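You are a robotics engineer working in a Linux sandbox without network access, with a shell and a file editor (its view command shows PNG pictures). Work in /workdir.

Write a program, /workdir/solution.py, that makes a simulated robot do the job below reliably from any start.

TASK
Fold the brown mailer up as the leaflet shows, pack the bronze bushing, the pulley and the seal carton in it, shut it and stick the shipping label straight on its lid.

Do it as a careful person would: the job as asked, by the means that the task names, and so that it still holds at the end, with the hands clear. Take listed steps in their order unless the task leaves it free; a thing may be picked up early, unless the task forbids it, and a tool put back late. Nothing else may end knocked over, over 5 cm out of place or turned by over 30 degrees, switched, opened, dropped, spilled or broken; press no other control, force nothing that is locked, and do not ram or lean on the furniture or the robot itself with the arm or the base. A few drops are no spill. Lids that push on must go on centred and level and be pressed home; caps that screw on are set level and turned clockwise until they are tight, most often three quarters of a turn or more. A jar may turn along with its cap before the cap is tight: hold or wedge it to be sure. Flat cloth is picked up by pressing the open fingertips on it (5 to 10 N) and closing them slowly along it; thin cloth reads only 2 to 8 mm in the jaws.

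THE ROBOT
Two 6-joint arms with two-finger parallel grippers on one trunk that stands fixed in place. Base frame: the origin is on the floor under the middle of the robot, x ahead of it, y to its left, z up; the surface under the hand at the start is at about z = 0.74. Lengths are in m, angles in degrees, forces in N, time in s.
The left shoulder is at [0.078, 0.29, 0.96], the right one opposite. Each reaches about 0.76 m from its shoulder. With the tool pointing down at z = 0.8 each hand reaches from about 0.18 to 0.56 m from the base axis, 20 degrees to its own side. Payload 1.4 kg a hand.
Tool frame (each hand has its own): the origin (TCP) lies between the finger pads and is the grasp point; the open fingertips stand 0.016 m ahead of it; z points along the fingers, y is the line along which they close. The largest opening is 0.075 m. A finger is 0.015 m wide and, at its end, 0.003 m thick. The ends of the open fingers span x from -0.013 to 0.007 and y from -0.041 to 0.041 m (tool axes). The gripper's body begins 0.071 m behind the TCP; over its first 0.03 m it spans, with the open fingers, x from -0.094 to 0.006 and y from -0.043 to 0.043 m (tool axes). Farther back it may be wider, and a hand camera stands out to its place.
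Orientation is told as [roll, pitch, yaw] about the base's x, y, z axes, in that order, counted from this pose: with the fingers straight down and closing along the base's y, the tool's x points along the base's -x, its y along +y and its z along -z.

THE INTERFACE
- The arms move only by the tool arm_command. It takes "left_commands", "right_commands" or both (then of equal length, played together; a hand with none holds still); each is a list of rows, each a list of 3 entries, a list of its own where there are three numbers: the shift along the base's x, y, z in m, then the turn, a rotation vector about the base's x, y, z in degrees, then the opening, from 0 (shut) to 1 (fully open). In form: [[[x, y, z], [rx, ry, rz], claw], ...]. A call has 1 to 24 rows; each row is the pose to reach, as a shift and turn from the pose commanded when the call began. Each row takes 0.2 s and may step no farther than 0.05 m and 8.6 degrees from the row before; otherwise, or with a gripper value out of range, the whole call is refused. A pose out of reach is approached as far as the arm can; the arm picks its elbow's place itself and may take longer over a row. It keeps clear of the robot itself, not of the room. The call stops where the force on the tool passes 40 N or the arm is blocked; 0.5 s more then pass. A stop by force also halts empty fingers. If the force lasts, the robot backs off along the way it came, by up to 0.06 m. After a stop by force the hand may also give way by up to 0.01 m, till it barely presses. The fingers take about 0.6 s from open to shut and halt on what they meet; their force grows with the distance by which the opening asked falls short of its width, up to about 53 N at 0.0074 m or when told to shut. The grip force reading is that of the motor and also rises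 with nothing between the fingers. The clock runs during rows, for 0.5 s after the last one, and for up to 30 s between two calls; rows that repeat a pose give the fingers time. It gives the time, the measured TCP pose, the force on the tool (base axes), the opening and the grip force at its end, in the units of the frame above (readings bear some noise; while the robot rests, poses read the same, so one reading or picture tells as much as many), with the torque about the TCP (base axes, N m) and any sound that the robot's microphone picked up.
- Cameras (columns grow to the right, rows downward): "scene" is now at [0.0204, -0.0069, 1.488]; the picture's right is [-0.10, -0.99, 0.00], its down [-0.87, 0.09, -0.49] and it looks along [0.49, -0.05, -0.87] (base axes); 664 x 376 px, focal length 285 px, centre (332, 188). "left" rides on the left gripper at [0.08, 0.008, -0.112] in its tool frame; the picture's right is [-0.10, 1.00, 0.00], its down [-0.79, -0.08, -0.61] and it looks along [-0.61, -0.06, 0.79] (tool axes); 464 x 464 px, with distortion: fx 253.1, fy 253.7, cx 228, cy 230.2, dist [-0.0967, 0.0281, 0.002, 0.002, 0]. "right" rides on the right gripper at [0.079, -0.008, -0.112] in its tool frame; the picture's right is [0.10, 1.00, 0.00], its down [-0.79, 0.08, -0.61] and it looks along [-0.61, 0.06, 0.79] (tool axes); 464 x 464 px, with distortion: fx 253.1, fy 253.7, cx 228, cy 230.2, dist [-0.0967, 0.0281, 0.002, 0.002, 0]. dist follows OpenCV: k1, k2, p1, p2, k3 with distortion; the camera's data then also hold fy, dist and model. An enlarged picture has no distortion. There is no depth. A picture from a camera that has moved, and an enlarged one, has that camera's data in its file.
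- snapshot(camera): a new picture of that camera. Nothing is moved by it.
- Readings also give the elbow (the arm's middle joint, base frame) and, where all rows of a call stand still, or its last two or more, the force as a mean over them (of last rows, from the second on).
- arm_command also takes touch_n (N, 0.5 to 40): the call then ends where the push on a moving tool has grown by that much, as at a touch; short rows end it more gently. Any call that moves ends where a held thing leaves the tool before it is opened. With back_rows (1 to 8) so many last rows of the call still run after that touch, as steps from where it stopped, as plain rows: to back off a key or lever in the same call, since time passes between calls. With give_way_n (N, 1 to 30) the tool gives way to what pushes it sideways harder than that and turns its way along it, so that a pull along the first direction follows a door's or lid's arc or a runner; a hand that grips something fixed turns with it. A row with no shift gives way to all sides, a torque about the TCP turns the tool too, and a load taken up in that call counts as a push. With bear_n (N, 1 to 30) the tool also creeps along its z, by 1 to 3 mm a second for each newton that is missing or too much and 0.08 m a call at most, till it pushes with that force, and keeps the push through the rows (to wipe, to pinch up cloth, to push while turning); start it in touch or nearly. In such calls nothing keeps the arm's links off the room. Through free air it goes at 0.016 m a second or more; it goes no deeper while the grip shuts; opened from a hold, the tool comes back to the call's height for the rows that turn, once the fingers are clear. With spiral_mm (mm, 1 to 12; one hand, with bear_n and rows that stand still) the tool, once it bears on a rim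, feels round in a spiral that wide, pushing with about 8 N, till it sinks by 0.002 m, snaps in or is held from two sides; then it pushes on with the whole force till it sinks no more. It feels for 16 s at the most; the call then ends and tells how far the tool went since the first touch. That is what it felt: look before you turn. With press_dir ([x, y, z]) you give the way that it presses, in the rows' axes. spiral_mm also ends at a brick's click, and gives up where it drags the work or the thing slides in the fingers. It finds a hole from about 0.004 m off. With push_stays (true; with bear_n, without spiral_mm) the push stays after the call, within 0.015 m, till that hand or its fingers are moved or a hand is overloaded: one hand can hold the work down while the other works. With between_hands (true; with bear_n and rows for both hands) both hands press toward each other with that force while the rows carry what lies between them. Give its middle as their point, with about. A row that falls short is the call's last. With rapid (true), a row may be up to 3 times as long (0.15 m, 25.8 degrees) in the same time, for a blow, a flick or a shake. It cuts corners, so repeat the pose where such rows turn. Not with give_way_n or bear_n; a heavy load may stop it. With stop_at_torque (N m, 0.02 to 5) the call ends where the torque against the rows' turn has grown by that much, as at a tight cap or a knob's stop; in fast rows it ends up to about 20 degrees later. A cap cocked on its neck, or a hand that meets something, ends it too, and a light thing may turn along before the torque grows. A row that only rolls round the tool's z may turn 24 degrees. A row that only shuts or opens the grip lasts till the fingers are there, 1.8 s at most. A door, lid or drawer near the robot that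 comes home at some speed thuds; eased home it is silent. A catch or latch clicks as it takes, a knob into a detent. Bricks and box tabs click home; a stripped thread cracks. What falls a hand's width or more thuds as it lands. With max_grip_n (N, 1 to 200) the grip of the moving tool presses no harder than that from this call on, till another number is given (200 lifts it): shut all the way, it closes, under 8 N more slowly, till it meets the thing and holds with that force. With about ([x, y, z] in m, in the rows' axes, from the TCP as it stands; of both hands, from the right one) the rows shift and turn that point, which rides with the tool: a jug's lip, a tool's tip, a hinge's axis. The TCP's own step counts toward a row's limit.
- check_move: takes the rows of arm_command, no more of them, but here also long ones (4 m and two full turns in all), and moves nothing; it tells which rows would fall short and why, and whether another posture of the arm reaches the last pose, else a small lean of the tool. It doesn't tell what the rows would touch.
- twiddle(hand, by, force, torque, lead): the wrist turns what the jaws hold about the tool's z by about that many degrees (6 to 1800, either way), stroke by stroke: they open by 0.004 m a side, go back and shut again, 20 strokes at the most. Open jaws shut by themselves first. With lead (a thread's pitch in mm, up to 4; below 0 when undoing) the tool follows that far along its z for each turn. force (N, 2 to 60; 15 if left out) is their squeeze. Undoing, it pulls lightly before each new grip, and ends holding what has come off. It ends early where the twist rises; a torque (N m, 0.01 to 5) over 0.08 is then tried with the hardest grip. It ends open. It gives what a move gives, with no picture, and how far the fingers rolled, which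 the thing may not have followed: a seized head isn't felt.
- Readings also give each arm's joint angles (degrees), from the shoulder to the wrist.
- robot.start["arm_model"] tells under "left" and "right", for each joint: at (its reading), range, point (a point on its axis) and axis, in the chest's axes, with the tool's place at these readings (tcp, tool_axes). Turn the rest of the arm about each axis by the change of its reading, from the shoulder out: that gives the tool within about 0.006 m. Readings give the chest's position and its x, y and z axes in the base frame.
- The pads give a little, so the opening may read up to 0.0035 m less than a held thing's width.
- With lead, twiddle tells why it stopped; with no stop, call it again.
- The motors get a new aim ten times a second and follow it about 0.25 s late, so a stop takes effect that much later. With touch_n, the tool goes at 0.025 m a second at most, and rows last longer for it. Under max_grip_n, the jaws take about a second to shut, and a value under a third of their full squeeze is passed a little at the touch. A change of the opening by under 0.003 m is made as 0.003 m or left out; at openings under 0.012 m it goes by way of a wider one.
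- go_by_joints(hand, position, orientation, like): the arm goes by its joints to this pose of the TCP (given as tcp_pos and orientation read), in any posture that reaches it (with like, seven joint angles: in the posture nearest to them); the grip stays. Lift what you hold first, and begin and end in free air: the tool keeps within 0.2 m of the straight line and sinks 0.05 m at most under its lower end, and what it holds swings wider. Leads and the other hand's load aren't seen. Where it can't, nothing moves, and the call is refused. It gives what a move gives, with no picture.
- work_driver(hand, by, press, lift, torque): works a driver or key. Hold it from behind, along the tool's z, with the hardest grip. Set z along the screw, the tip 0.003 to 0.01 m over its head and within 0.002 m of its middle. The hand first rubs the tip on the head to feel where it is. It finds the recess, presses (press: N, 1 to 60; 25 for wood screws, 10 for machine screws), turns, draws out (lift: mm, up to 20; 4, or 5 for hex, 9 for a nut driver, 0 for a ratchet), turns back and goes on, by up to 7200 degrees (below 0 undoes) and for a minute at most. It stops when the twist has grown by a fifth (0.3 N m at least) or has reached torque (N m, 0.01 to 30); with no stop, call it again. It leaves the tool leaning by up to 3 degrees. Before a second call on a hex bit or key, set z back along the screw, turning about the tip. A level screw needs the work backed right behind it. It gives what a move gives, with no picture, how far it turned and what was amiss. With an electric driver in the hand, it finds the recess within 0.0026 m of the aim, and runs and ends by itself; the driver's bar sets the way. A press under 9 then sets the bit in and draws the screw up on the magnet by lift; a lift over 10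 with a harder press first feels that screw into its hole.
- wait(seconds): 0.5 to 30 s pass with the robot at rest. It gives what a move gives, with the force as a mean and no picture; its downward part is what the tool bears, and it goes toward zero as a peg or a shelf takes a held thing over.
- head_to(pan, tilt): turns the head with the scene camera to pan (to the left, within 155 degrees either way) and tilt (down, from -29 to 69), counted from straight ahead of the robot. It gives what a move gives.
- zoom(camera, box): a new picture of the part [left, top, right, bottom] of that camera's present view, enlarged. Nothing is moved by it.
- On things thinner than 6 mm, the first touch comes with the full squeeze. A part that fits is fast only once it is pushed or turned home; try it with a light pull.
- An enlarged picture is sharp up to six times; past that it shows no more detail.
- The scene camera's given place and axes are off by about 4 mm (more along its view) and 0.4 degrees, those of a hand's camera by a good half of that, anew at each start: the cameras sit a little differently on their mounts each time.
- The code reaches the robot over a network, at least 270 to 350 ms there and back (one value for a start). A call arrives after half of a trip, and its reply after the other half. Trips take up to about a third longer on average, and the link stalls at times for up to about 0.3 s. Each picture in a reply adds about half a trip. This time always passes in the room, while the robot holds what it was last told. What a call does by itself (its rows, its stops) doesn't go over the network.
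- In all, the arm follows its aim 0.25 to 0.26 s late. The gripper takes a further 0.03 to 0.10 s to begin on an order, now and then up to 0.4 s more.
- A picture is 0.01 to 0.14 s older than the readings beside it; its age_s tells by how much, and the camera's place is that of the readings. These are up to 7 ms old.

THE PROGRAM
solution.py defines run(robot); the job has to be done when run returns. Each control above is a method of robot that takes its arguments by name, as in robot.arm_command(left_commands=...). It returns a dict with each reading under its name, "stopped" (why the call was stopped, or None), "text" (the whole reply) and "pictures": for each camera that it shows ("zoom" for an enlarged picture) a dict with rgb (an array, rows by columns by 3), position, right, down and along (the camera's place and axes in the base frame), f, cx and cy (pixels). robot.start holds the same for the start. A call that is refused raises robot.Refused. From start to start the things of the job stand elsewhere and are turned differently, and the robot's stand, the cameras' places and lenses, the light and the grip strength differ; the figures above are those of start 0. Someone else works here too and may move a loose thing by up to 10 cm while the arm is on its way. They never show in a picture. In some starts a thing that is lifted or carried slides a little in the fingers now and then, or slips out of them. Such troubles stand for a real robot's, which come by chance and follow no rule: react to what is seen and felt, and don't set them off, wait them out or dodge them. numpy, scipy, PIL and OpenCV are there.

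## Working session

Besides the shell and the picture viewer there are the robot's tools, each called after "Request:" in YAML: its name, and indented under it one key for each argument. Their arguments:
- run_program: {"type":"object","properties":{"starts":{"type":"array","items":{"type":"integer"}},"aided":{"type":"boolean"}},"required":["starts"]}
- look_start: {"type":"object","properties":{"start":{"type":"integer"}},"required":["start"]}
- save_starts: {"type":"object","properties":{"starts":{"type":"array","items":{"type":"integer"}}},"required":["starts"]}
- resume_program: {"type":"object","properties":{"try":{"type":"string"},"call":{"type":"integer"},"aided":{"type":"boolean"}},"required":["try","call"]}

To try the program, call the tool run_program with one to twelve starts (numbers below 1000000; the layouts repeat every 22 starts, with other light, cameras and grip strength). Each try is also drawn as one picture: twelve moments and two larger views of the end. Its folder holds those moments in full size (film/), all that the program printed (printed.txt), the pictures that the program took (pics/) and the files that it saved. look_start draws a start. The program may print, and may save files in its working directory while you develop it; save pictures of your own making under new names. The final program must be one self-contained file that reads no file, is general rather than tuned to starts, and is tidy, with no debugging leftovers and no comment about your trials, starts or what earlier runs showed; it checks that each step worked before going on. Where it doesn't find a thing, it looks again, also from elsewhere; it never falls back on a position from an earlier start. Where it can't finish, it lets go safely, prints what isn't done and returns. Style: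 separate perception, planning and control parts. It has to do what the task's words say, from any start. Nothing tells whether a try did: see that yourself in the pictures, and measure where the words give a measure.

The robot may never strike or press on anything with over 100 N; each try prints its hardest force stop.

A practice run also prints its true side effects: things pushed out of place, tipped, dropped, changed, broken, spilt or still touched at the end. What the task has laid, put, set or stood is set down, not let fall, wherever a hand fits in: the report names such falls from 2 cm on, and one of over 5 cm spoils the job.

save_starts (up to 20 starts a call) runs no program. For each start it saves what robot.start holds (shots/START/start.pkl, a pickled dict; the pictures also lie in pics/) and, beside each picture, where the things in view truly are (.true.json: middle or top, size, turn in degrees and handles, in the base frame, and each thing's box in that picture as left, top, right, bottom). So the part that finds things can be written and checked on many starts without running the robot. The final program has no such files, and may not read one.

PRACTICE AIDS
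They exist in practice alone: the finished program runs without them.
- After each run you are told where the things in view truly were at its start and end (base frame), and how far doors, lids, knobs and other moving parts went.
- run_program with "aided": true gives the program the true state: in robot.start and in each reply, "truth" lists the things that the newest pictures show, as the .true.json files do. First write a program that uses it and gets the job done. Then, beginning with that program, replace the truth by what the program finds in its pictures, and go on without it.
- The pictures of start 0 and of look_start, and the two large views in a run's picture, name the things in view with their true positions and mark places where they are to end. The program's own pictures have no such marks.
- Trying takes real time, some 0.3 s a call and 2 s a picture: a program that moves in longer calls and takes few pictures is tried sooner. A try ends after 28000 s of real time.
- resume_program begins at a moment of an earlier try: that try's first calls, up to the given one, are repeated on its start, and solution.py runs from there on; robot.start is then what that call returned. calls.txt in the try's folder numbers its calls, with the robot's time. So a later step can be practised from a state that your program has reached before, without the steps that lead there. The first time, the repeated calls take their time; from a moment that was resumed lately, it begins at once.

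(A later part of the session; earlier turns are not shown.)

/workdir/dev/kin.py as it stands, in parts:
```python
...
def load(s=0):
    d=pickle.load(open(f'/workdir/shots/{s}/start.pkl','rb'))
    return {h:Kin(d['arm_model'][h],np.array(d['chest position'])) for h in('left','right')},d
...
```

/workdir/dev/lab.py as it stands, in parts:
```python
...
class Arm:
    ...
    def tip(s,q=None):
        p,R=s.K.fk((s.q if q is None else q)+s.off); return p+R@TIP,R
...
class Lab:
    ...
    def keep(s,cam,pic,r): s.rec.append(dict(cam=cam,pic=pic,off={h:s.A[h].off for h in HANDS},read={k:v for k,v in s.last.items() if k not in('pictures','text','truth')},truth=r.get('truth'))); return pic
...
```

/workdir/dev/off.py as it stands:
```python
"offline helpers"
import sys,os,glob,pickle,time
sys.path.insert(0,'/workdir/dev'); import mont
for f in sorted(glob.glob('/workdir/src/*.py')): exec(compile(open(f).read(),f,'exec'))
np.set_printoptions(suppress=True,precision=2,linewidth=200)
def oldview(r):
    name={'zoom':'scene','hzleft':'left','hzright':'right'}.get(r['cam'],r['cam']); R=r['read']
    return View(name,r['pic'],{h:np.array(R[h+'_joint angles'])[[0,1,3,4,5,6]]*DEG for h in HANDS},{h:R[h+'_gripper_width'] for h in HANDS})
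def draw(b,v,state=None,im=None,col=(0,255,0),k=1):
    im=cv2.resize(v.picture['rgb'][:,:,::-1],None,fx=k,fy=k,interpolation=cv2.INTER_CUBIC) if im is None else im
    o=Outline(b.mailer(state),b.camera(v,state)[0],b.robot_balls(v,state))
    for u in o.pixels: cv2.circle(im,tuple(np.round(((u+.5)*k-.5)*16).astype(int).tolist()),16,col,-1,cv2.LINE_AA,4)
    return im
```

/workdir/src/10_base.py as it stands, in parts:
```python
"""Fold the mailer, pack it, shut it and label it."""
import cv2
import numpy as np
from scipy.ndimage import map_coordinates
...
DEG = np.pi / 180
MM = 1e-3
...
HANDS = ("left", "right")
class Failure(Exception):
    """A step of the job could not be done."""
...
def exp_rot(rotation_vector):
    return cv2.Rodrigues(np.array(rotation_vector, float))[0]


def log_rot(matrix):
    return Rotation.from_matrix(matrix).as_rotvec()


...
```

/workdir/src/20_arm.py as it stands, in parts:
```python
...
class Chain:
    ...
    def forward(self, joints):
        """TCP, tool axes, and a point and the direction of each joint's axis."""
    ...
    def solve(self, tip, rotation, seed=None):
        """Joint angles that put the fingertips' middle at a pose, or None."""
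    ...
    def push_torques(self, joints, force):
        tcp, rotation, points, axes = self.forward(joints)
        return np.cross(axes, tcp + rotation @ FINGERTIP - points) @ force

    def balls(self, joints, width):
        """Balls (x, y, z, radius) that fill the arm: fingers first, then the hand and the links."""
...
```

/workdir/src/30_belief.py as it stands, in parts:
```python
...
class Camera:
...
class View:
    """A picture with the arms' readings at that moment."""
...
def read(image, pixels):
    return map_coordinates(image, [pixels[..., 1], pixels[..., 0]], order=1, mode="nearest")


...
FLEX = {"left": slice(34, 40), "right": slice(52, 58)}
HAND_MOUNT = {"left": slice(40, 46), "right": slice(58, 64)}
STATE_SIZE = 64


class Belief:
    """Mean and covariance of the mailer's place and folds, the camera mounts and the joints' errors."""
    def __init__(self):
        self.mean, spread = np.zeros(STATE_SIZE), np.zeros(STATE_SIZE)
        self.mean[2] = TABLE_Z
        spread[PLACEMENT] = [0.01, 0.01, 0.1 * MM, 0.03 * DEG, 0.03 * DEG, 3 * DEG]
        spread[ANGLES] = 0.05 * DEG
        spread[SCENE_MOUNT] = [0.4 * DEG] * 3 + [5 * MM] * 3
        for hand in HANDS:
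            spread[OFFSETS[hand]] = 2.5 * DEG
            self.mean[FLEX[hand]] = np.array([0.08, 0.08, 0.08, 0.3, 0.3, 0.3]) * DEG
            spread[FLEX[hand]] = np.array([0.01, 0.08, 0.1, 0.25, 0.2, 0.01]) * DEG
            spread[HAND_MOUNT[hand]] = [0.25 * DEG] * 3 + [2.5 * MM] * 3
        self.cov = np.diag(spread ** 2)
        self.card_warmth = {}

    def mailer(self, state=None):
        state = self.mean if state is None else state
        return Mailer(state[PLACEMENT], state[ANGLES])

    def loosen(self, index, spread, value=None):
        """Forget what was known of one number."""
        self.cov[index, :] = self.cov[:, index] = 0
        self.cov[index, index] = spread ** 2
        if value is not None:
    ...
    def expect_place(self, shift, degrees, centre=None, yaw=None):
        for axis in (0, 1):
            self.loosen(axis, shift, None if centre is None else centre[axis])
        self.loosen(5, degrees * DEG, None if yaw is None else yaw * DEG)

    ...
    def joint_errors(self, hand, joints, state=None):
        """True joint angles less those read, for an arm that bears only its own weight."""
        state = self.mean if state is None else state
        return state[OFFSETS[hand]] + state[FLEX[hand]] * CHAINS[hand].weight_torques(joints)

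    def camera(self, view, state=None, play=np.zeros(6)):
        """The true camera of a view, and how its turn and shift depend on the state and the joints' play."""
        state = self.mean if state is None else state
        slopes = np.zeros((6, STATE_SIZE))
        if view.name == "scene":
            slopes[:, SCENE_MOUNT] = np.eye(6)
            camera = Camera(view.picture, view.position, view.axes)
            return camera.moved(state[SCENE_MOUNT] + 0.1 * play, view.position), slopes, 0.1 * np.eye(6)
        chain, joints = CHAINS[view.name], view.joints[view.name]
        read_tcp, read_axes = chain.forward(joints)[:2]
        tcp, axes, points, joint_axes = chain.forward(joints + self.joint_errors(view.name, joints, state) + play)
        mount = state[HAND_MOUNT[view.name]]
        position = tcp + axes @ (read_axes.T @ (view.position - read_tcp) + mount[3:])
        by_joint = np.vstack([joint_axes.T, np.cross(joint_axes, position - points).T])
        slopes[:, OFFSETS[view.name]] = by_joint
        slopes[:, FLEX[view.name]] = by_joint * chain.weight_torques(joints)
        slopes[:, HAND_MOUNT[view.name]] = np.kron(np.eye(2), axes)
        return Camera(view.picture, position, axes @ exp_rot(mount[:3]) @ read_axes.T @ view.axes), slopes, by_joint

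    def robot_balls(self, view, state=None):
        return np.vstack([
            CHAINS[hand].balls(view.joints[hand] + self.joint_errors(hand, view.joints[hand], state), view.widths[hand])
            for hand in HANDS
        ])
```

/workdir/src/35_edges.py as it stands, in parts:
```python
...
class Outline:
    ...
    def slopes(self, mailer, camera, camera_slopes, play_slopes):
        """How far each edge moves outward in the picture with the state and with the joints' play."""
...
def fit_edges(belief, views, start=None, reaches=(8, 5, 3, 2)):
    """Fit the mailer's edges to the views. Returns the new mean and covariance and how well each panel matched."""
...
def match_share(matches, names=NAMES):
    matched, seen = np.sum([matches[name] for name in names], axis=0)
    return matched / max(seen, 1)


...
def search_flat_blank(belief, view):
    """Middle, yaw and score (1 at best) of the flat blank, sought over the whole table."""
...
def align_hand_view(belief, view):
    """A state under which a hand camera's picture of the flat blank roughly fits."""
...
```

View /workdir/tmp/a.png

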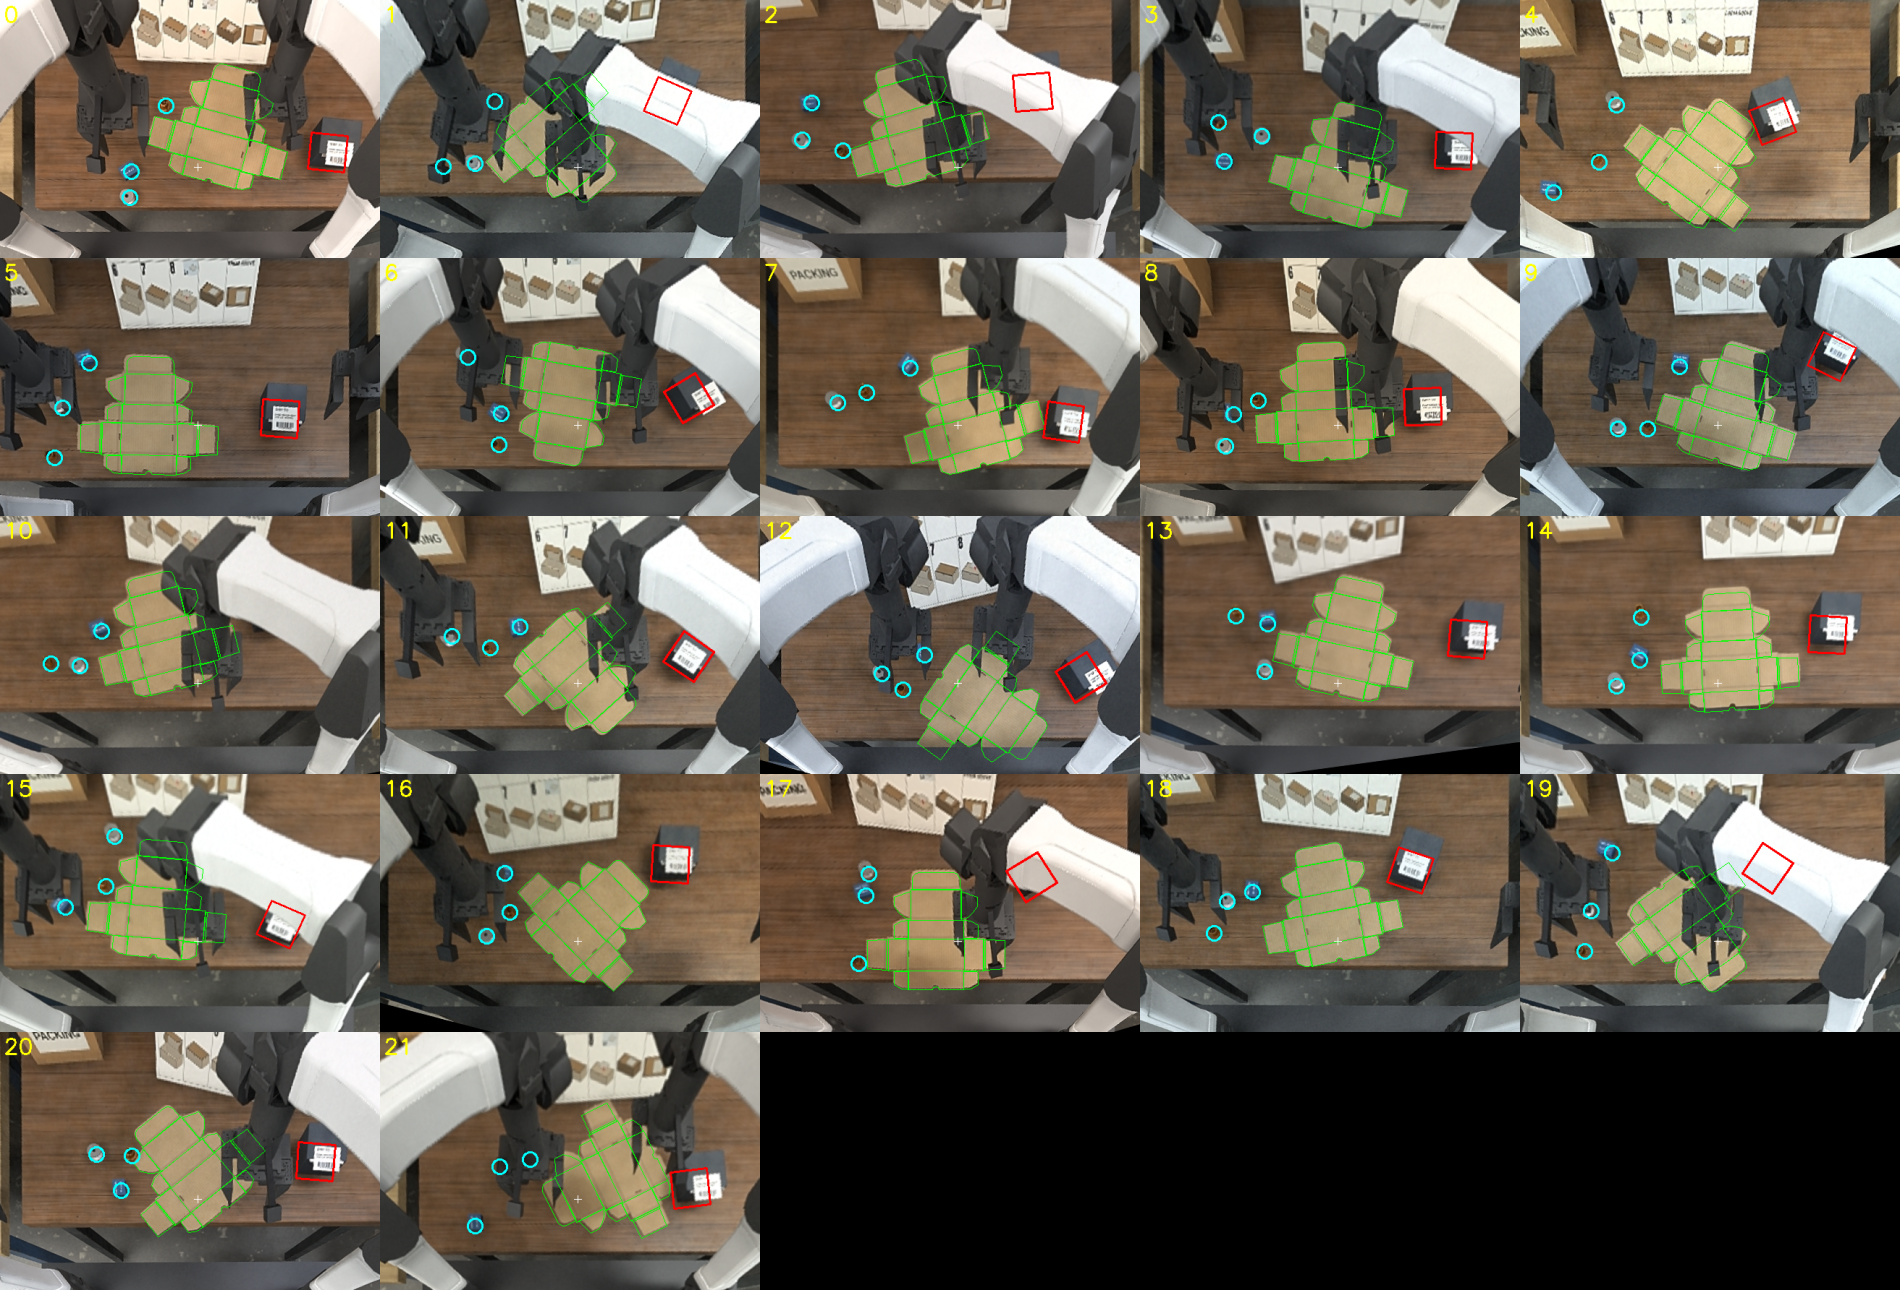

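```bash
cd /workdir && cat > tmp/t2.py <<'E'
exec(open('/workdir/dev/off.py').read())
import copy
for run in sys.argv[1:]:
  rec=pickle.load(open('/workdir/runs/%s/rec.pkl'%run,'rb'))
  tr=[t['centre']+[t['yaw']] for t in rec[0]['truth'] if t['name']=='brown mailer'][0]
  allv=[oldview(r) for r in rec[1:]]
  for sel in (slice(0,5),slice(5,10),slice(0,22)):
    b=Belief(); v0=oldview(rec[0])
    s,c,yaw=search_flat_blank(b,v0); b.expect_place(.02,5,c,yaw); prior=copy.deepcopy(b)
    b.mean,b.cov,m=fit_edges(b,[v0]); views=[v0]
    for h in HANDS:
      for v in [v for v in allv if v.name==h][sel]:
        st=align_hand_view(b,v); b.mean,b.cov,m=fit_edges(b,[v],st,(5,3,2)); views.append(v)
    prior.card_warmth=b.card_warmth; t=time.time(); seq=b.mean.copy()
    b.mean,b.cov,m=fit_edges(prior,views,b.mean,(5,3,2,2))
    print(run,len(views),'seq',seq[:2]*1e3-np.array(tr[:2])*1e3,round(seq[5]/DEG-tr[3],1),'batch',b.mean[:2]*1e3-np.array(tr[:2])*1e3,round(b.mean[5]/DEG-tr[3],1),'sd',np.sqrt(np.diag(b.cov))[:2]*1e3,b.mean[SCENE_MOUNT]/([DEG]*3+[MM]*3),round(match_share(m),2),round(time.time()-t,1))
    # tip relative to the box, in a set of poses
    M=b.mailer(); out={}
    for h in HANDS:
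      vs=[v for v in allv if v.name==h]
      if vs: out[h]=np.array([M.axes.T@(CHAINS[h].tip(v.joints[h]+b.joint_errors(h,v.joints[h]))[0]-M.origin) for v in vs])
    if sel.stop<22: keep=globals().setdefault('K',[]); keep.append(out)
    else:
      for o in K:
        for h in o: d=(o[h]-out[h])*1e3; print('   ',h,'mean',d.mean(0),'max',np.abs(d).max(0))
      K.clear()
      for h in out: print('   ',b.mean[OFFSETS[h]]/DEG,b.mean[FLEX[h]]/DEG,b.mean[HAND_MOUNT[h]]/([DEG]*3+[MM]*3))
E
python3 tmp/t2.py 022_start8 022_start13 022_start14
```

```text
022_start8 6 seq [ 7.28 -2.02] -0.1 batch [ 7.64 -1.81] -0.1 sd [2.38 2.72] [-0.18  0.06 -0.37 11.77  2.71 -0.67] 0.97 0.2
022_start8 6 seq [ 9.61 -1.85] -0.2 batch [ 9.77 -2.05] -0.2 sd [1.87 2.71] [-0.17  0.03 -0.43 13.55  2.83 -0.84] 0.96 0.2
022_start8 18 seq [ 9.65 -1.98] -0.2 batch [10.04 -1.73] -0.2 sd [1.78 2.33] [-0.18  0.02 -0.44 13.67  3.3  -0.94] 0.95 0.7
    left mean [-0.21  0.05  0.8 ] max [0.79 0.93 1.59]
    left mean [ 0.32 -0.14 -0.18] max [0.54 0.37 0.71]
    [ 0.52 -1.56  0.01 -2.99  0.58 -2.33] [0.08 0.11 0.07 0.47 0.42 0.3 ] [-0.4  -0.06  0.09  0.11 -3.27  0.35]
022_start13 11 seq [ 2.09 15.74] 1.6 batch [ 2.07 15.46] 1.6 sd [0.78 1.32] [-0.    0.38  2.44 -1.94  1.24  8.23] 0.94 0.4
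022_start13 11 seq [ 1.75 13.3 ] 1.3 batch [ 2.53 12.67] 1.2 sd [1.48 1.71] [ 0.02  0.38  2.01 -1.32  1.4   8.23] 0.96 0.4
022_start13 39 seq [ 1.77 15.34] 1.8 batch [ 1.74 15.66] 1.8 sd [0.42 0.59] [-0.03  0.4   2.57 -2.06  0.71  8.39] 0.95 2.0
    left mean [-0.39  0.39 -0.55] max [0.58 0.7  0.65]
    right mean [-0.43 -0.48  0.47] max [0.65 0.8  0.86]
    left mean [-1.23 -0.39 -0.43] max [1.76 0.7  0.96]
    right mean [ 0.08 -0.11  0.69] max [0.69 1.14 1.52]
    [-2.44 -0.28 -0.62  2.94  0.41 -0.44] [0.08 0.05 0.06 0.31 0.44 0.3 ] [-0.14 -0.03  0.04  0.73 -1.6   2.28]
    [ 2.37 -2.47  1.04 -4.96  0.63  0.05] [0.08 0.12 0.14 0.31 0.37 0.3 ] [-0.07  0.06 -0.03 -0.65  1.35  0.94]
022_start14 11 seq [7.25 9.17] 1.0 batch [7.21 9.36] 1.0 sd [1.11 1.71] [-0.05  0.8   0.82  5.33  6.84  5.28] 0.91 0.4
022_start14 11 seq [6.64 7.91] 1.1 batch [6.53 7.9 ] 1.1 sd [1.06 1.9 ] [-0.08  0.82  0.91  4.83  5.19  5.37] 0.92 0.3
022_start14 45 seq [7.04 9.08] 1.1 batch [6.88 9.  ] 1.1 sd [0.41 0.57] [-0.06  0.82  0.92  5.09  5.9   5.33] 0.91 2.4
    left mean [-0.43 -0.15  0.45] max [0.62 0.5  0.81]
    right mean [ 0.88  0.1  -0.46] max [1.   1.   1.21]
    left mean [-1.81 -0.48  0.75] max [2.08 0.85 1.08]
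    right mean [-0.75  0.1   0.4 ] max [0.96 0.6  1.28]
    [-0.53 -1.51  0.26 -0.41  1.97 -3.24] [0.08 0.11 0.   0.34 0.32 0.3 ] [-0.09  0.14  0.02  2.65  0.58 -3.79]
    [ 1.34 -1.5   0.36 -2.77  0.93  1.37] [ 0.08  0.1  -0.02  0.4   0.23  0.3 ] [ 0.17  0.25  0.02  1.76 -0.15  0.  ]
```

```bash
cd /workdir && python3 - <<'E'
import re
s=open('src/30_belief.py').read()
s=s.replace('''STATE_SIZE = 64
''','''BASE_SHIFT = {"left": slice(64, 67), "right": slice(67, 70)}
STATE_SIZE = 70
''')
s=s.replace('''            spread[HAND_MOUNT[hand]] = [0.25 * DEG] * 3 + [2.5 * MM] * 3
''','''            spread[HAND_MOUNT[hand]] = [0.25 * DEG] * 3 + [2.5 * MM] * 3
            spread[BASE_SHIFT[hand]] = 4 * MM
''')
s=s.replace('''        return Camera(view.picture, position, axes @''','''        slopes[3:, BASE_SHIFT[view.name]] = np.eye(3)
        position = position + state[BASE_SHIFT[view.name]]
        return Camera(view.picture, position, axes @''')
open('src/30_belief.py','w').write(s)
t=open('tmp/t2.py').read()
t=t.replace("[0]-M.origin)","[0]+b.mean[BASE_SHIFT[h]]-M.origin)").replace("b.mean[HAND_MOUNT[h]]/([DEG]*3+[MM]*3))","b.mean[HAND_MOUNT[h]]/([DEG]*3+[MM]*3),b.mean[BASE_SHIFT[h]]/MM)")
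open('tmp/t2.py','w').write(t)
E
python3 tmp/t2.py 022_start8 022_start13 022_start14
```

```text
022_start8 6 seq [ 3.83 -2.49] -0.0 batch [ 3.95 -2.23] 0.0 sd [3.53 4.01] [-0.19  0.07 -0.25  8.31  1.73 -0.54] 0.95 0.2
022_start8 6 seq [ 4.53 -2.06] -0.0 batch [ 4.7  -2.22] -0.0 sd [3.32 4.  ] [-0.19  0.05 -0.27  8.77  1.83 -0.69] 0.96 0.2
022_start8 18 seq [ 4.77 -2.31] -0.0 batch [ 4.99 -2.05] -0.0 sd [3.29 3.9 ] [-0.19  0.04 -0.28  8.96  2.18 -0.76] 0.94 0.6
    left mean [-0.24  0.02  0.86] max [0.65 0.56 1.36]
    left mean [ 0.28 -0.09 -0.39] max [0.47 0.21 0.87]
    [ 0.35 -1.39 -0.05 -3.01  0.57 -2.34] [0.08 0.11 0.07 0.45 0.4  0.3 ] [-0.42 -0.07  0.09  0.13 -3.26  0.37] [-6.01 -1.23  0.47]
022_start13 11 seq [2.31 3.34] 0.1 batch [2.32 3.16] 0.1 sd [2.55 3.49] [ 0.05  0.37  0.94 -1.35 -0.23  8.1 ] 0.94 0.4
022_start13 11 seq [2.18 3.27] 0.1 batch [2.18 3.29] 0.1 sd [2.74 3.5 ] [ 0.05  0.37  0.96 -1.43 -0.26  8.14] 0.95 0.4
022_start13 39 seq [2.16 3.26] 0.1 batch [2.1  2.89] 0.1 sd [2.49 3.36] [ 0.04  0.38  0.91 -1.37 -0.18  8.22] 0.94 1.9
    left mean [-0.69  0.23  0.24] max [0.78 0.45 0.4 ]
    right mean [ 0.18 -1.02  1.05] max [0.42 1.44 1.73]
    left mean [-0.77  0.22  0.4 ] max [0.93 0.39 0.89]
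    right mean [-0.28 -0.32  0.45] max [0.57 0.78 0.79]
    [-0.74 -0.36 -0.49  2.91  0.41 -0.44] [0.08 0.04 0.06 0.3  0.44 0.3 ] [-0.14 -0.04  0.04  0.8  -1.62  2.23] [ 9.84 -0.87 -0.28]
    [ 0.55 -2.99  0.94 -4.7   0.6  -0.06] [0.08 0.15 0.13 0.38 0.36 0.3 ] [-0.05  0.07 -0.03 -0.61  1.33  0.45] [-8.81  0.59 -2.14]
022_start14 11 seq [6.18 3.74] 0.5 batch [6.19 4.07] 0.5 sd [2.62 3.4 ] [-0.05  0.81  0.32  4.78  5.05  5.34] 0.91 0.4
022_start14 11 seq [5.03 3.3 ] 0.5 batch [4.98 3.54] 0.6 sd [2.65 3.44] [-0.07  0.83  0.36  3.84  4.44  5.49] 0.92 0.4
022_start14 45 seq [5.91 3.65] 0.4 batch [5.9  3.81] 0.4 sd [2.49 3.22] [-0.05  0.83  0.27  4.8   5.17  5.49] 0.91 2.2
    left mean [-0.51 -0.3   0.57] max [0.69 0.5  0.9 ]
    right mean [ 0.89 -0.31 -0.96] max [1.27 1.23 2.58]
    left mean [-1.26 -0.09  0.61] max [1.75 0.45 0.99]
    right mean [-0.49  0.02  0.44] max [0.84 1.12 0.88]
    [-0.27 -0.98  0.45 -0.73  1.82 -3.62] [0.08 0.07 0.03 0.24 0.31 0.3 ] [-0.2   0.12  0.03  2.72  0.39 -3.31] [ 1.36 -3.55  2.34]
    [ 0.61 -0.38  0.18 -3.36  0.94  1.31] [0.08 0.03 0.08 0.26 0.26 0.3 ] [ 0.18  0.25  0.02  1.81 -0.3   0.18] [-4.15 -0.07  4.05]
```

```bash
cd /workdir && python3 - <<'E'
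s=open('src/30_belief.py').read()
s=s.replace("spread[BASE_SHIFT[hand]] = 4 * MM","spread[BASE_SHIFT[hand]] = 6 * MM")
s=s.replace('''        return np.vstack([
            CHAINS[hand].balls(view.joints[hand] + self.joint_errors(hand, view.joints[hand], state), view.widths[hand])
            for hand in HANDS
        ])
''','''        state = self.mean if state is None else state
        return np.vstack([
            CHAINS[hand].balls(joints + self.joint_errors(hand, joints, state), view.widths[hand])
            + np.r_[state[BASE_SHIFT[hand]], 0]
            for hand, joints in view.joints.items()
        ])
''')
open('src/30_belief.py','w').write(s)
s=open('src/10_base.py').read()
s=s.replace('import cv2\n','from typing import NamedTuple\n\nimport cv2\n',1).replace('"""Fold the mailer, pack it, shut it and label it."""\n','"""Fold the mailer, pack it, shut it and label it."""\n')
open('src/10_base.py','w').write(s)
E
cat > src/50_rig.py <<'E'


# ======================================================================================
# Control: moving the fingertips to true poses with soft arms
# ======================================================================================

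NO_PUSH = np.zeros(3)
ROWS_PER_CALL = 24


class Stopped(Failure):
    """The robot ended a move early."""


class Aim(NamedTuple):
    """A waypoint of the fingertips' middle. What is None stays as it was; a push must be repeated."""
    tip: np.ndarray = None
    axes: np.ndarray = None
    width: float = None
    push: np.ndarray = NO_PUSH


class Row(NamedTuple):
    """One step of an arm: the joint readings wanted and the command that brings them about."""
    wanted: np.ndarray
    command: np.ndarray
    width: float
    push: np.ndarray
    sliding: np.ndarray  # which way each joint last slid, -1 to 1


class Arm:
    def __init__(self, hand, belief, reply):
        self.hand, self.chain, self.belief = hand, CHAINS[hand], belief
        self.read(reply)
        self.row = Row(self.joints, self.joints, min(self.width, JAW_SPAN), NO_PUSH, np.zeros(6))

    def read(self, reply):
        self.joints = np.delete(reply[self.hand + "_joint angles"], 2) * DEG
        self.width = reply[self.hand + "_gripper_width"]
        self.force = np.array(reply[self.hand + "_contact_force"])

    def stay_here(self):
        self.row = Row(self.joints, self.joints, self.row.width, NO_PUSH, np.zeros(6))

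    def errors(self, joints, push):
        """True joint angles less those read, while the fingertips push with a force."""
        bending = self.belief.mean[FLEX[self.hand]] * self.chain.push_torques(joints, push)
        return self.belief.joint_errors(self.hand, joints) - bending

    def pose_at(self, joints, push=NO_PUSH):
        tip, axes = self.chain.tip(joints + self.errors(joints, push))
        return tip + self.belief.mean[BASE_SHIFT[self.hand]], axes

    def pose(self):
        """Where the fingertips are."""
        return self.pose_at(self.joints, self.row.push)

    def aim(self):
        """Where the fingertips were last sent."""
        return Aim(*self.pose_at(self.row.wanted, self.row.push), self.row.width, self.row.push)

    def joints_for(self, tip, axes, push=NO_PUSH, seed=None):
        """The joint readings at which the fingertips truly have a pose, or None."""
        true = self.chain.solve(tip - self.belief.mean[BASE_SHIFT[self.hand]], axes, seed)
        return None if true is None else true - self.errors(true - self.errors(true, push), push)

    def row_after(self, last, wanted, width, push):
        sliding = np.clip(last.sliding + (wanted - last.wanted) / (0.25 * DEG), -1, 1)
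        command = wanted + sliding * JOINT_FRICTION + self.chain.push_torques(wanted, push) / SERVO_STIFFNESS
        return Row(wanted, command, width, push, sliding)

    def line(self, last, start, end, count):
        """Rows along a straight line between two aims."""
        rows, swing = [], log_rot(end.axes @ start.axes.T)
        for share in np.arange(1, count + 1) / count:
            tip, push = start.tip + share * (end.tip - start.tip), start.push + share * (end.push - start.push)
            wanted = self.joints_for(tip, exp_rot(share * swing) @ start.axes, push, last.wanted)
            if wanted is None:
                raise Failure(f"the {self.hand} hand cannot reach {np.round(tip, 3)}")
            last = self.row_after(last, wanted, start.width + share * (end.width - start.width), push)
            rows.append(last)
        return rows

    def sweep(self, last, wanted, width):
        """Rows along a straight line of the joints."""
        first, count = last, int(np.abs(wanted - last.wanted).max() / (6 * DEG)) + 1
        rows = []
        for share in np.arange(1, count + 1) / count:
            last = self.row_after(last, first.wanted + share * (wanted - first.wanted), width, NO_PUSH)
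            rows.append(last)
        return rows

    def correction(self):
        """A row that takes out what friction has left of the last move."""
        row, miss = self.row, self.row.wanted - self.joints
        sliding = np.where(np.abs(miss) > 0.15 * DEG, np.sign(miss), row.sliding)
        onward = row.command + np.where(np.abs(miss) > 0.08 * DEG, 0.8 * miss, 0)
        back = row.command + 0.8 * (sliding - row.sliding) * JOINT_FRICTION + 0.5 * miss
        return row._replace(command=np.where(sliding * row.sliding > 0.5, onward, back), sliding=sliding)

    def step_between(self, first, second):
        """The shift and turn (degrees) of the commanded TCP from one row to another."""
        (start, start_axes), (end, end_axes) = (self.chain.forward(row.command)[:2] for row in (first, second))
        return end - start, log_rot(end_axes @ start_axes.T) / DEG


class Rig:
    """The robot's controls, in true poses."""

    def __init__(self, robot, belief):
        self.robot = robot
        self.arms = {hand: Arm(hand, belief, robot.start) for hand in HANDS}

    def take(self, reply):
        for arm in self.arms.values():
            arm.read(reply)
        return reply

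    def play(self, rows, hold=0, **options):
        """Run rows for one or both hands, then rest for some more."""
        count = max(map(len, rows.values())) + hold
        padded = [hand_rows + hand_rows[-1:] * (count - len(hand_rows)) for hand_rows in rows.values()]
        arms = [self.arms[hand] for hand in rows]
        steps = self.shortened(arms, zip(*padded))
        for first in range(0, len(steps), ROWS_PER_CALL):
            part = steps[first:first + ROWS_PER_CALL]
            commands = {
                arm.hand + "_commands": [
                    [*(v.tolist() for v in arm.step_between(arm.row, row)), float(np.clip(row.width / JAW_SPAN, 0, 1))]
                    for row in arm_rows
                ]
                for arm, arm_rows in zip(arms, zip(*part))
            }
            reply = self.take(self.robot.arm_command(**commands, **options))
            for arm, row in zip(arms, part[-1]):
                arm.row = row
            trouble = reply["stopped"] or next((f"{key}: {reply[key]}" for key in reply if "reach" in key), None)
            if trouble:
                for arm in arms:
                    arm.stay_here()
                raise Stopped(trouble)
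        return reply

    @staticmethod
    def shortened(arms, steps):
        """The same steps, with those divided that are longer than the robot allows."""
        result, last = [], [arm.row for arm in arms]
        for step in steps:
            sizes = [arm.step_between(a, b) for arm, a, b in zip(arms, last, step)]
            count = 1 + int(max(max(np.linalg.norm(shift) / 0.046, np.linalg.norm(swing) / 8.0) for shift, swing in sizes))
            for share in np.arange(1, count + 1) / count:
                result.append([b._replace(command=a.command + share * (b.command - a.command)) for a, b in zip(last, step)])
            last = step
        return result

    def move_together(self, paths, step=20 * MM, spin=5.0, hold=0, **options):
        """Lead the hands through equally many aims, in straight lines of at most step and spin a row."""
        starts = {hand: self.arms[hand].aim() for hand in paths}
        rows = {hand: [self.arms[hand].row] for hand in paths}
        for aims in zip(*paths.values()):
            ends, count = {}, 1
            for (hand, start), aim in zip(starts.items(), aims):
                end = ends[hand] = Aim(*(old if new is None else new for old, new in zip(start, aim)))
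                count = max(count, np.linalg.norm(end.tip - start.tip) / step, np.linalg.norm(end.push - start.push) / 4,
                            np.linalg.norm(log_rot(end.axes @ start.axes.T)) / DEG / spin)
            for hand in paths:
                rows[hand] += self.arms[hand].line(rows[hand][-1], starts[hand], ends[hand], int(np.ceil(count - 0.01)))
            starts = ends
        return self.play({hand: rows[hand][1:] for hand in paths}, hold, **options)

    def move(self, hand, *aims, **options):
        return self.move_together({hand: aims}, **options)

    def swing(self, goals, hold=0):
        """Take hands through free air to far-off aims, joint by joint."""
        rows = {}
        for hand, aim in goals.items():
            arm = self.arms[hand]
            wanted = arm.joints_for(aim.tip, aim.axes)
            if wanted is None:
                raise Failure(f"the {hand} hand cannot reach {np.round(aim.tip, 3)}")
            rows[hand] = arm.sweep(arm.row, wanted, arm.row.width if aim.width is None else aim.width)
        self.play(rows, hold)

    def settle(self, *hands, within=1.2 * MM, tries=3):
        """Work hands that hang free closer to their aims."""
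        for _ in range(tries):
            arms = [self.arms[hand] for hand in hands]
            rows = {arm.hand: [arm.correction()] for arm in arms if np.linalg.norm(arm.pose()[0] - arm.aim().tip) > within}
            if not rows:
                return
            self.play(rows, hold=2)

    def view(self, name, box=None):
        """A new picture of a camera, or of a part of its field."""
        if box is None:
            picture = self.robot.snapshot(camera=name)["pictures"][name]
        else:
            picture = self.robot.zoom(camera=name, box=[int(round(side)) for side in box])["pictures"]["zoom"]
        return View(name, picture, {hand: arm.joints for hand, arm in self.arms.items()},
                    {hand: arm.width for hand, arm in self.arms.items()})

    def turn_head(self, pan, tilt):
        self.take(self.robot.head_to(pan=pan, tilt=tilt))
E
cat runs/022_start13/calls.txt | head -8; cat start0/pics/000_left.json; python3 - <<'E'
import pickle
for st in range(22):
    s=pickle.load(open('/workdir/shots/%d/start.pkl'%st,'rb')); p=s['pictures']['scene']
    print(st,s['head pan, tilt'],p['position'],p['f'],s['left_tcp_pos'],s['right_tcp_pos'],s['left_orientation'][2],s['right_orientation'][2])
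E
```

```text
1 1.9 s arm_command
2 2.3 s zoom
3 8.3 s arm_command
4 9.4 s arm_command
5 9.8 s snapshot
6 13.4 s arm_command
7 13.8 s snapshot
8 18.6 s arm_command
{"position": [0.2191, 0.158, 1.121], "right": [0.1064, 0.9943, 0.0061], "down": [0.7801, -0.0873, 0.6195], "along": [0.6165, -0.0611, -0.785], "f": 253.1, "cx": 228.0, "cy": 230.2, "fy": 253.7, "dist": [-0.0967, 0.0281, 0.002, 0.002, 0], "model": "radial", "age_s": 0.023}0 [-5.9, 60.5] [ 0.0204 -0.0069  1.488 ] 284.9 [0.2992, 0.1491, 1.0104] [0.3561, -0.1662, 0.9544] -0.6 0.5
1 [7.6, 56.5] [0.0246 0.0095 1.4927] 224.6 [0.2717, 0.1911, 1.0252] [0.2688, -0.0043, 0.955] -0.6 0.9
2 [5.1, 61.6] [0.0192 0.0058 1.4867] 293.1 [0.2176, 0.6092, 0.9558] [0.2686, 0.0125, 0.9551] 0.8 1.1
3 [-1.2, 62.6] [ 1.8200e-02 -1.3000e-03  1.4855e+00] 246.7 [0.3228, 0.226, 0.9946] [0.2669, -0.057, 0.954] -0.3 0.9
4 [14.9, 60.2] [0.0187 0.0173 1.4882] 293.5 [0.2965, 0.3693, 1.0267] [0.3112, -0.3624, 0.9508] -0.7 -0.6
5 [10.5, 58.2] [0.0221 0.0127 1.4906] 259.3 [0.2715, 0.2892, 1.0105] [0.3144, -0.3496, 0.9524] -0.3 -0.6
6 [1.3, 54.3] [0.0275 0.0016 1.4955] 297.7 [0.3514, 0.183, 0.9534] [0.3138, -0.1076, 0.954] -0.3 0.7
7 [-3.7, 61.1] [ 0.0199 -0.0043  1.4873] 295.2 [0.2431, 0.4847, 1.0024] [0.321, -0.0812, 0.9547] 0.6 0.9
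8 [3.0, 61.6] [0.0192 0.0035 1.4866] 301.0 [0.2928, 0.2665, 0.9526] [0.2669, -0.0589, 1.0055] -0.3 0.6
9 [3.1, 59.5] [0.0217 0.0037 1.4891] 297.0 [0.3414, 0.2021, 0.9539] [0.3063, -0.127, 0.955] -0.2 0.7
10 [10.8, 58.6] [0.0216 0.0129 1.4901] 283.3 [0.2381, 0.6018, 0.955] [0.2692, -0.021, 0.9549] 0.8 1.0
11 [-7.0, 56.5] [ 0.0247 -0.0086  1.4927] 279.7 [0.3162, 0.2388, 1.0274] [0.3179, -0.0977, 0.9538] -0.1 0.9
12 [-15.4, 62.9] [ 0.0155 -0.0169  1.4852] 312.8 [0.3114, 0.1115, 0.9551] [0.3172, -0.1004, 0.9539] -0.8 0.8
13 [7.7, 44.8] [0.0356 0.011  1.5084] 234.5 [0.2486, 0.4822, 1.0179] [0.276, -0.4425, 0.9869] 0.7 -0.7
14 [3.0, 56.7] [0.0249 0.0038 1.4925] 288.1 [0.2447, 0.4858, 0.9924] [0.2796, -0.4395, 0.9949] 0.5 -0.6
15 [-10.4, 58.5] [ 0.0219 -0.0124  1.4903] 253.2 [0.3426, 0.2996, 0.9538] [0.2709, -0.0035, 0.9541] -0.4 1.0
16 [-14.7, 54.0] [ 0.0255 -0.0187  1.4958] 255.9 [0.2759, 0.1902, 1.0189] [0.2802, -0.4312, 1.0005] -0.6 -0.5
17 [16.3, 56.0] [0.0228 0.0202 1.4934] 226.6 [0.2136, 0.5131, 0.9737] [0.2683, -0.0507, 0.9536] 0.5 0.8
18 [4.8, 56.7] [0.0246 0.0059 1.4924] 295.9 [0.3451, 0.3133, 0.954] [0.2934, -0.4066, 0.9505] -0.8 -0.6
19 [5.5, 58.3] [0.0229 0.0067 1.4905] 228.0 [0.2919, 0.268, 1.0003] [0.269, 0.0092, 0.9543] -0.3 1.1
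20 [-0.4, 59.2] [ 2.2100e-02 -5.0000e-04  1.4894e+00] 291.0 [0.2439, 0.483, 0.9721] [0.2511, -0.1005, 1.0181] 0.5 0.8
21 [-12.9, 68.6] [ 0.0092 -0.0127  1.4792] 224.1 [0.2597, 0.0811, 0.9849] [0.353, -0.174, 0.9542] -0.5 0.5
```

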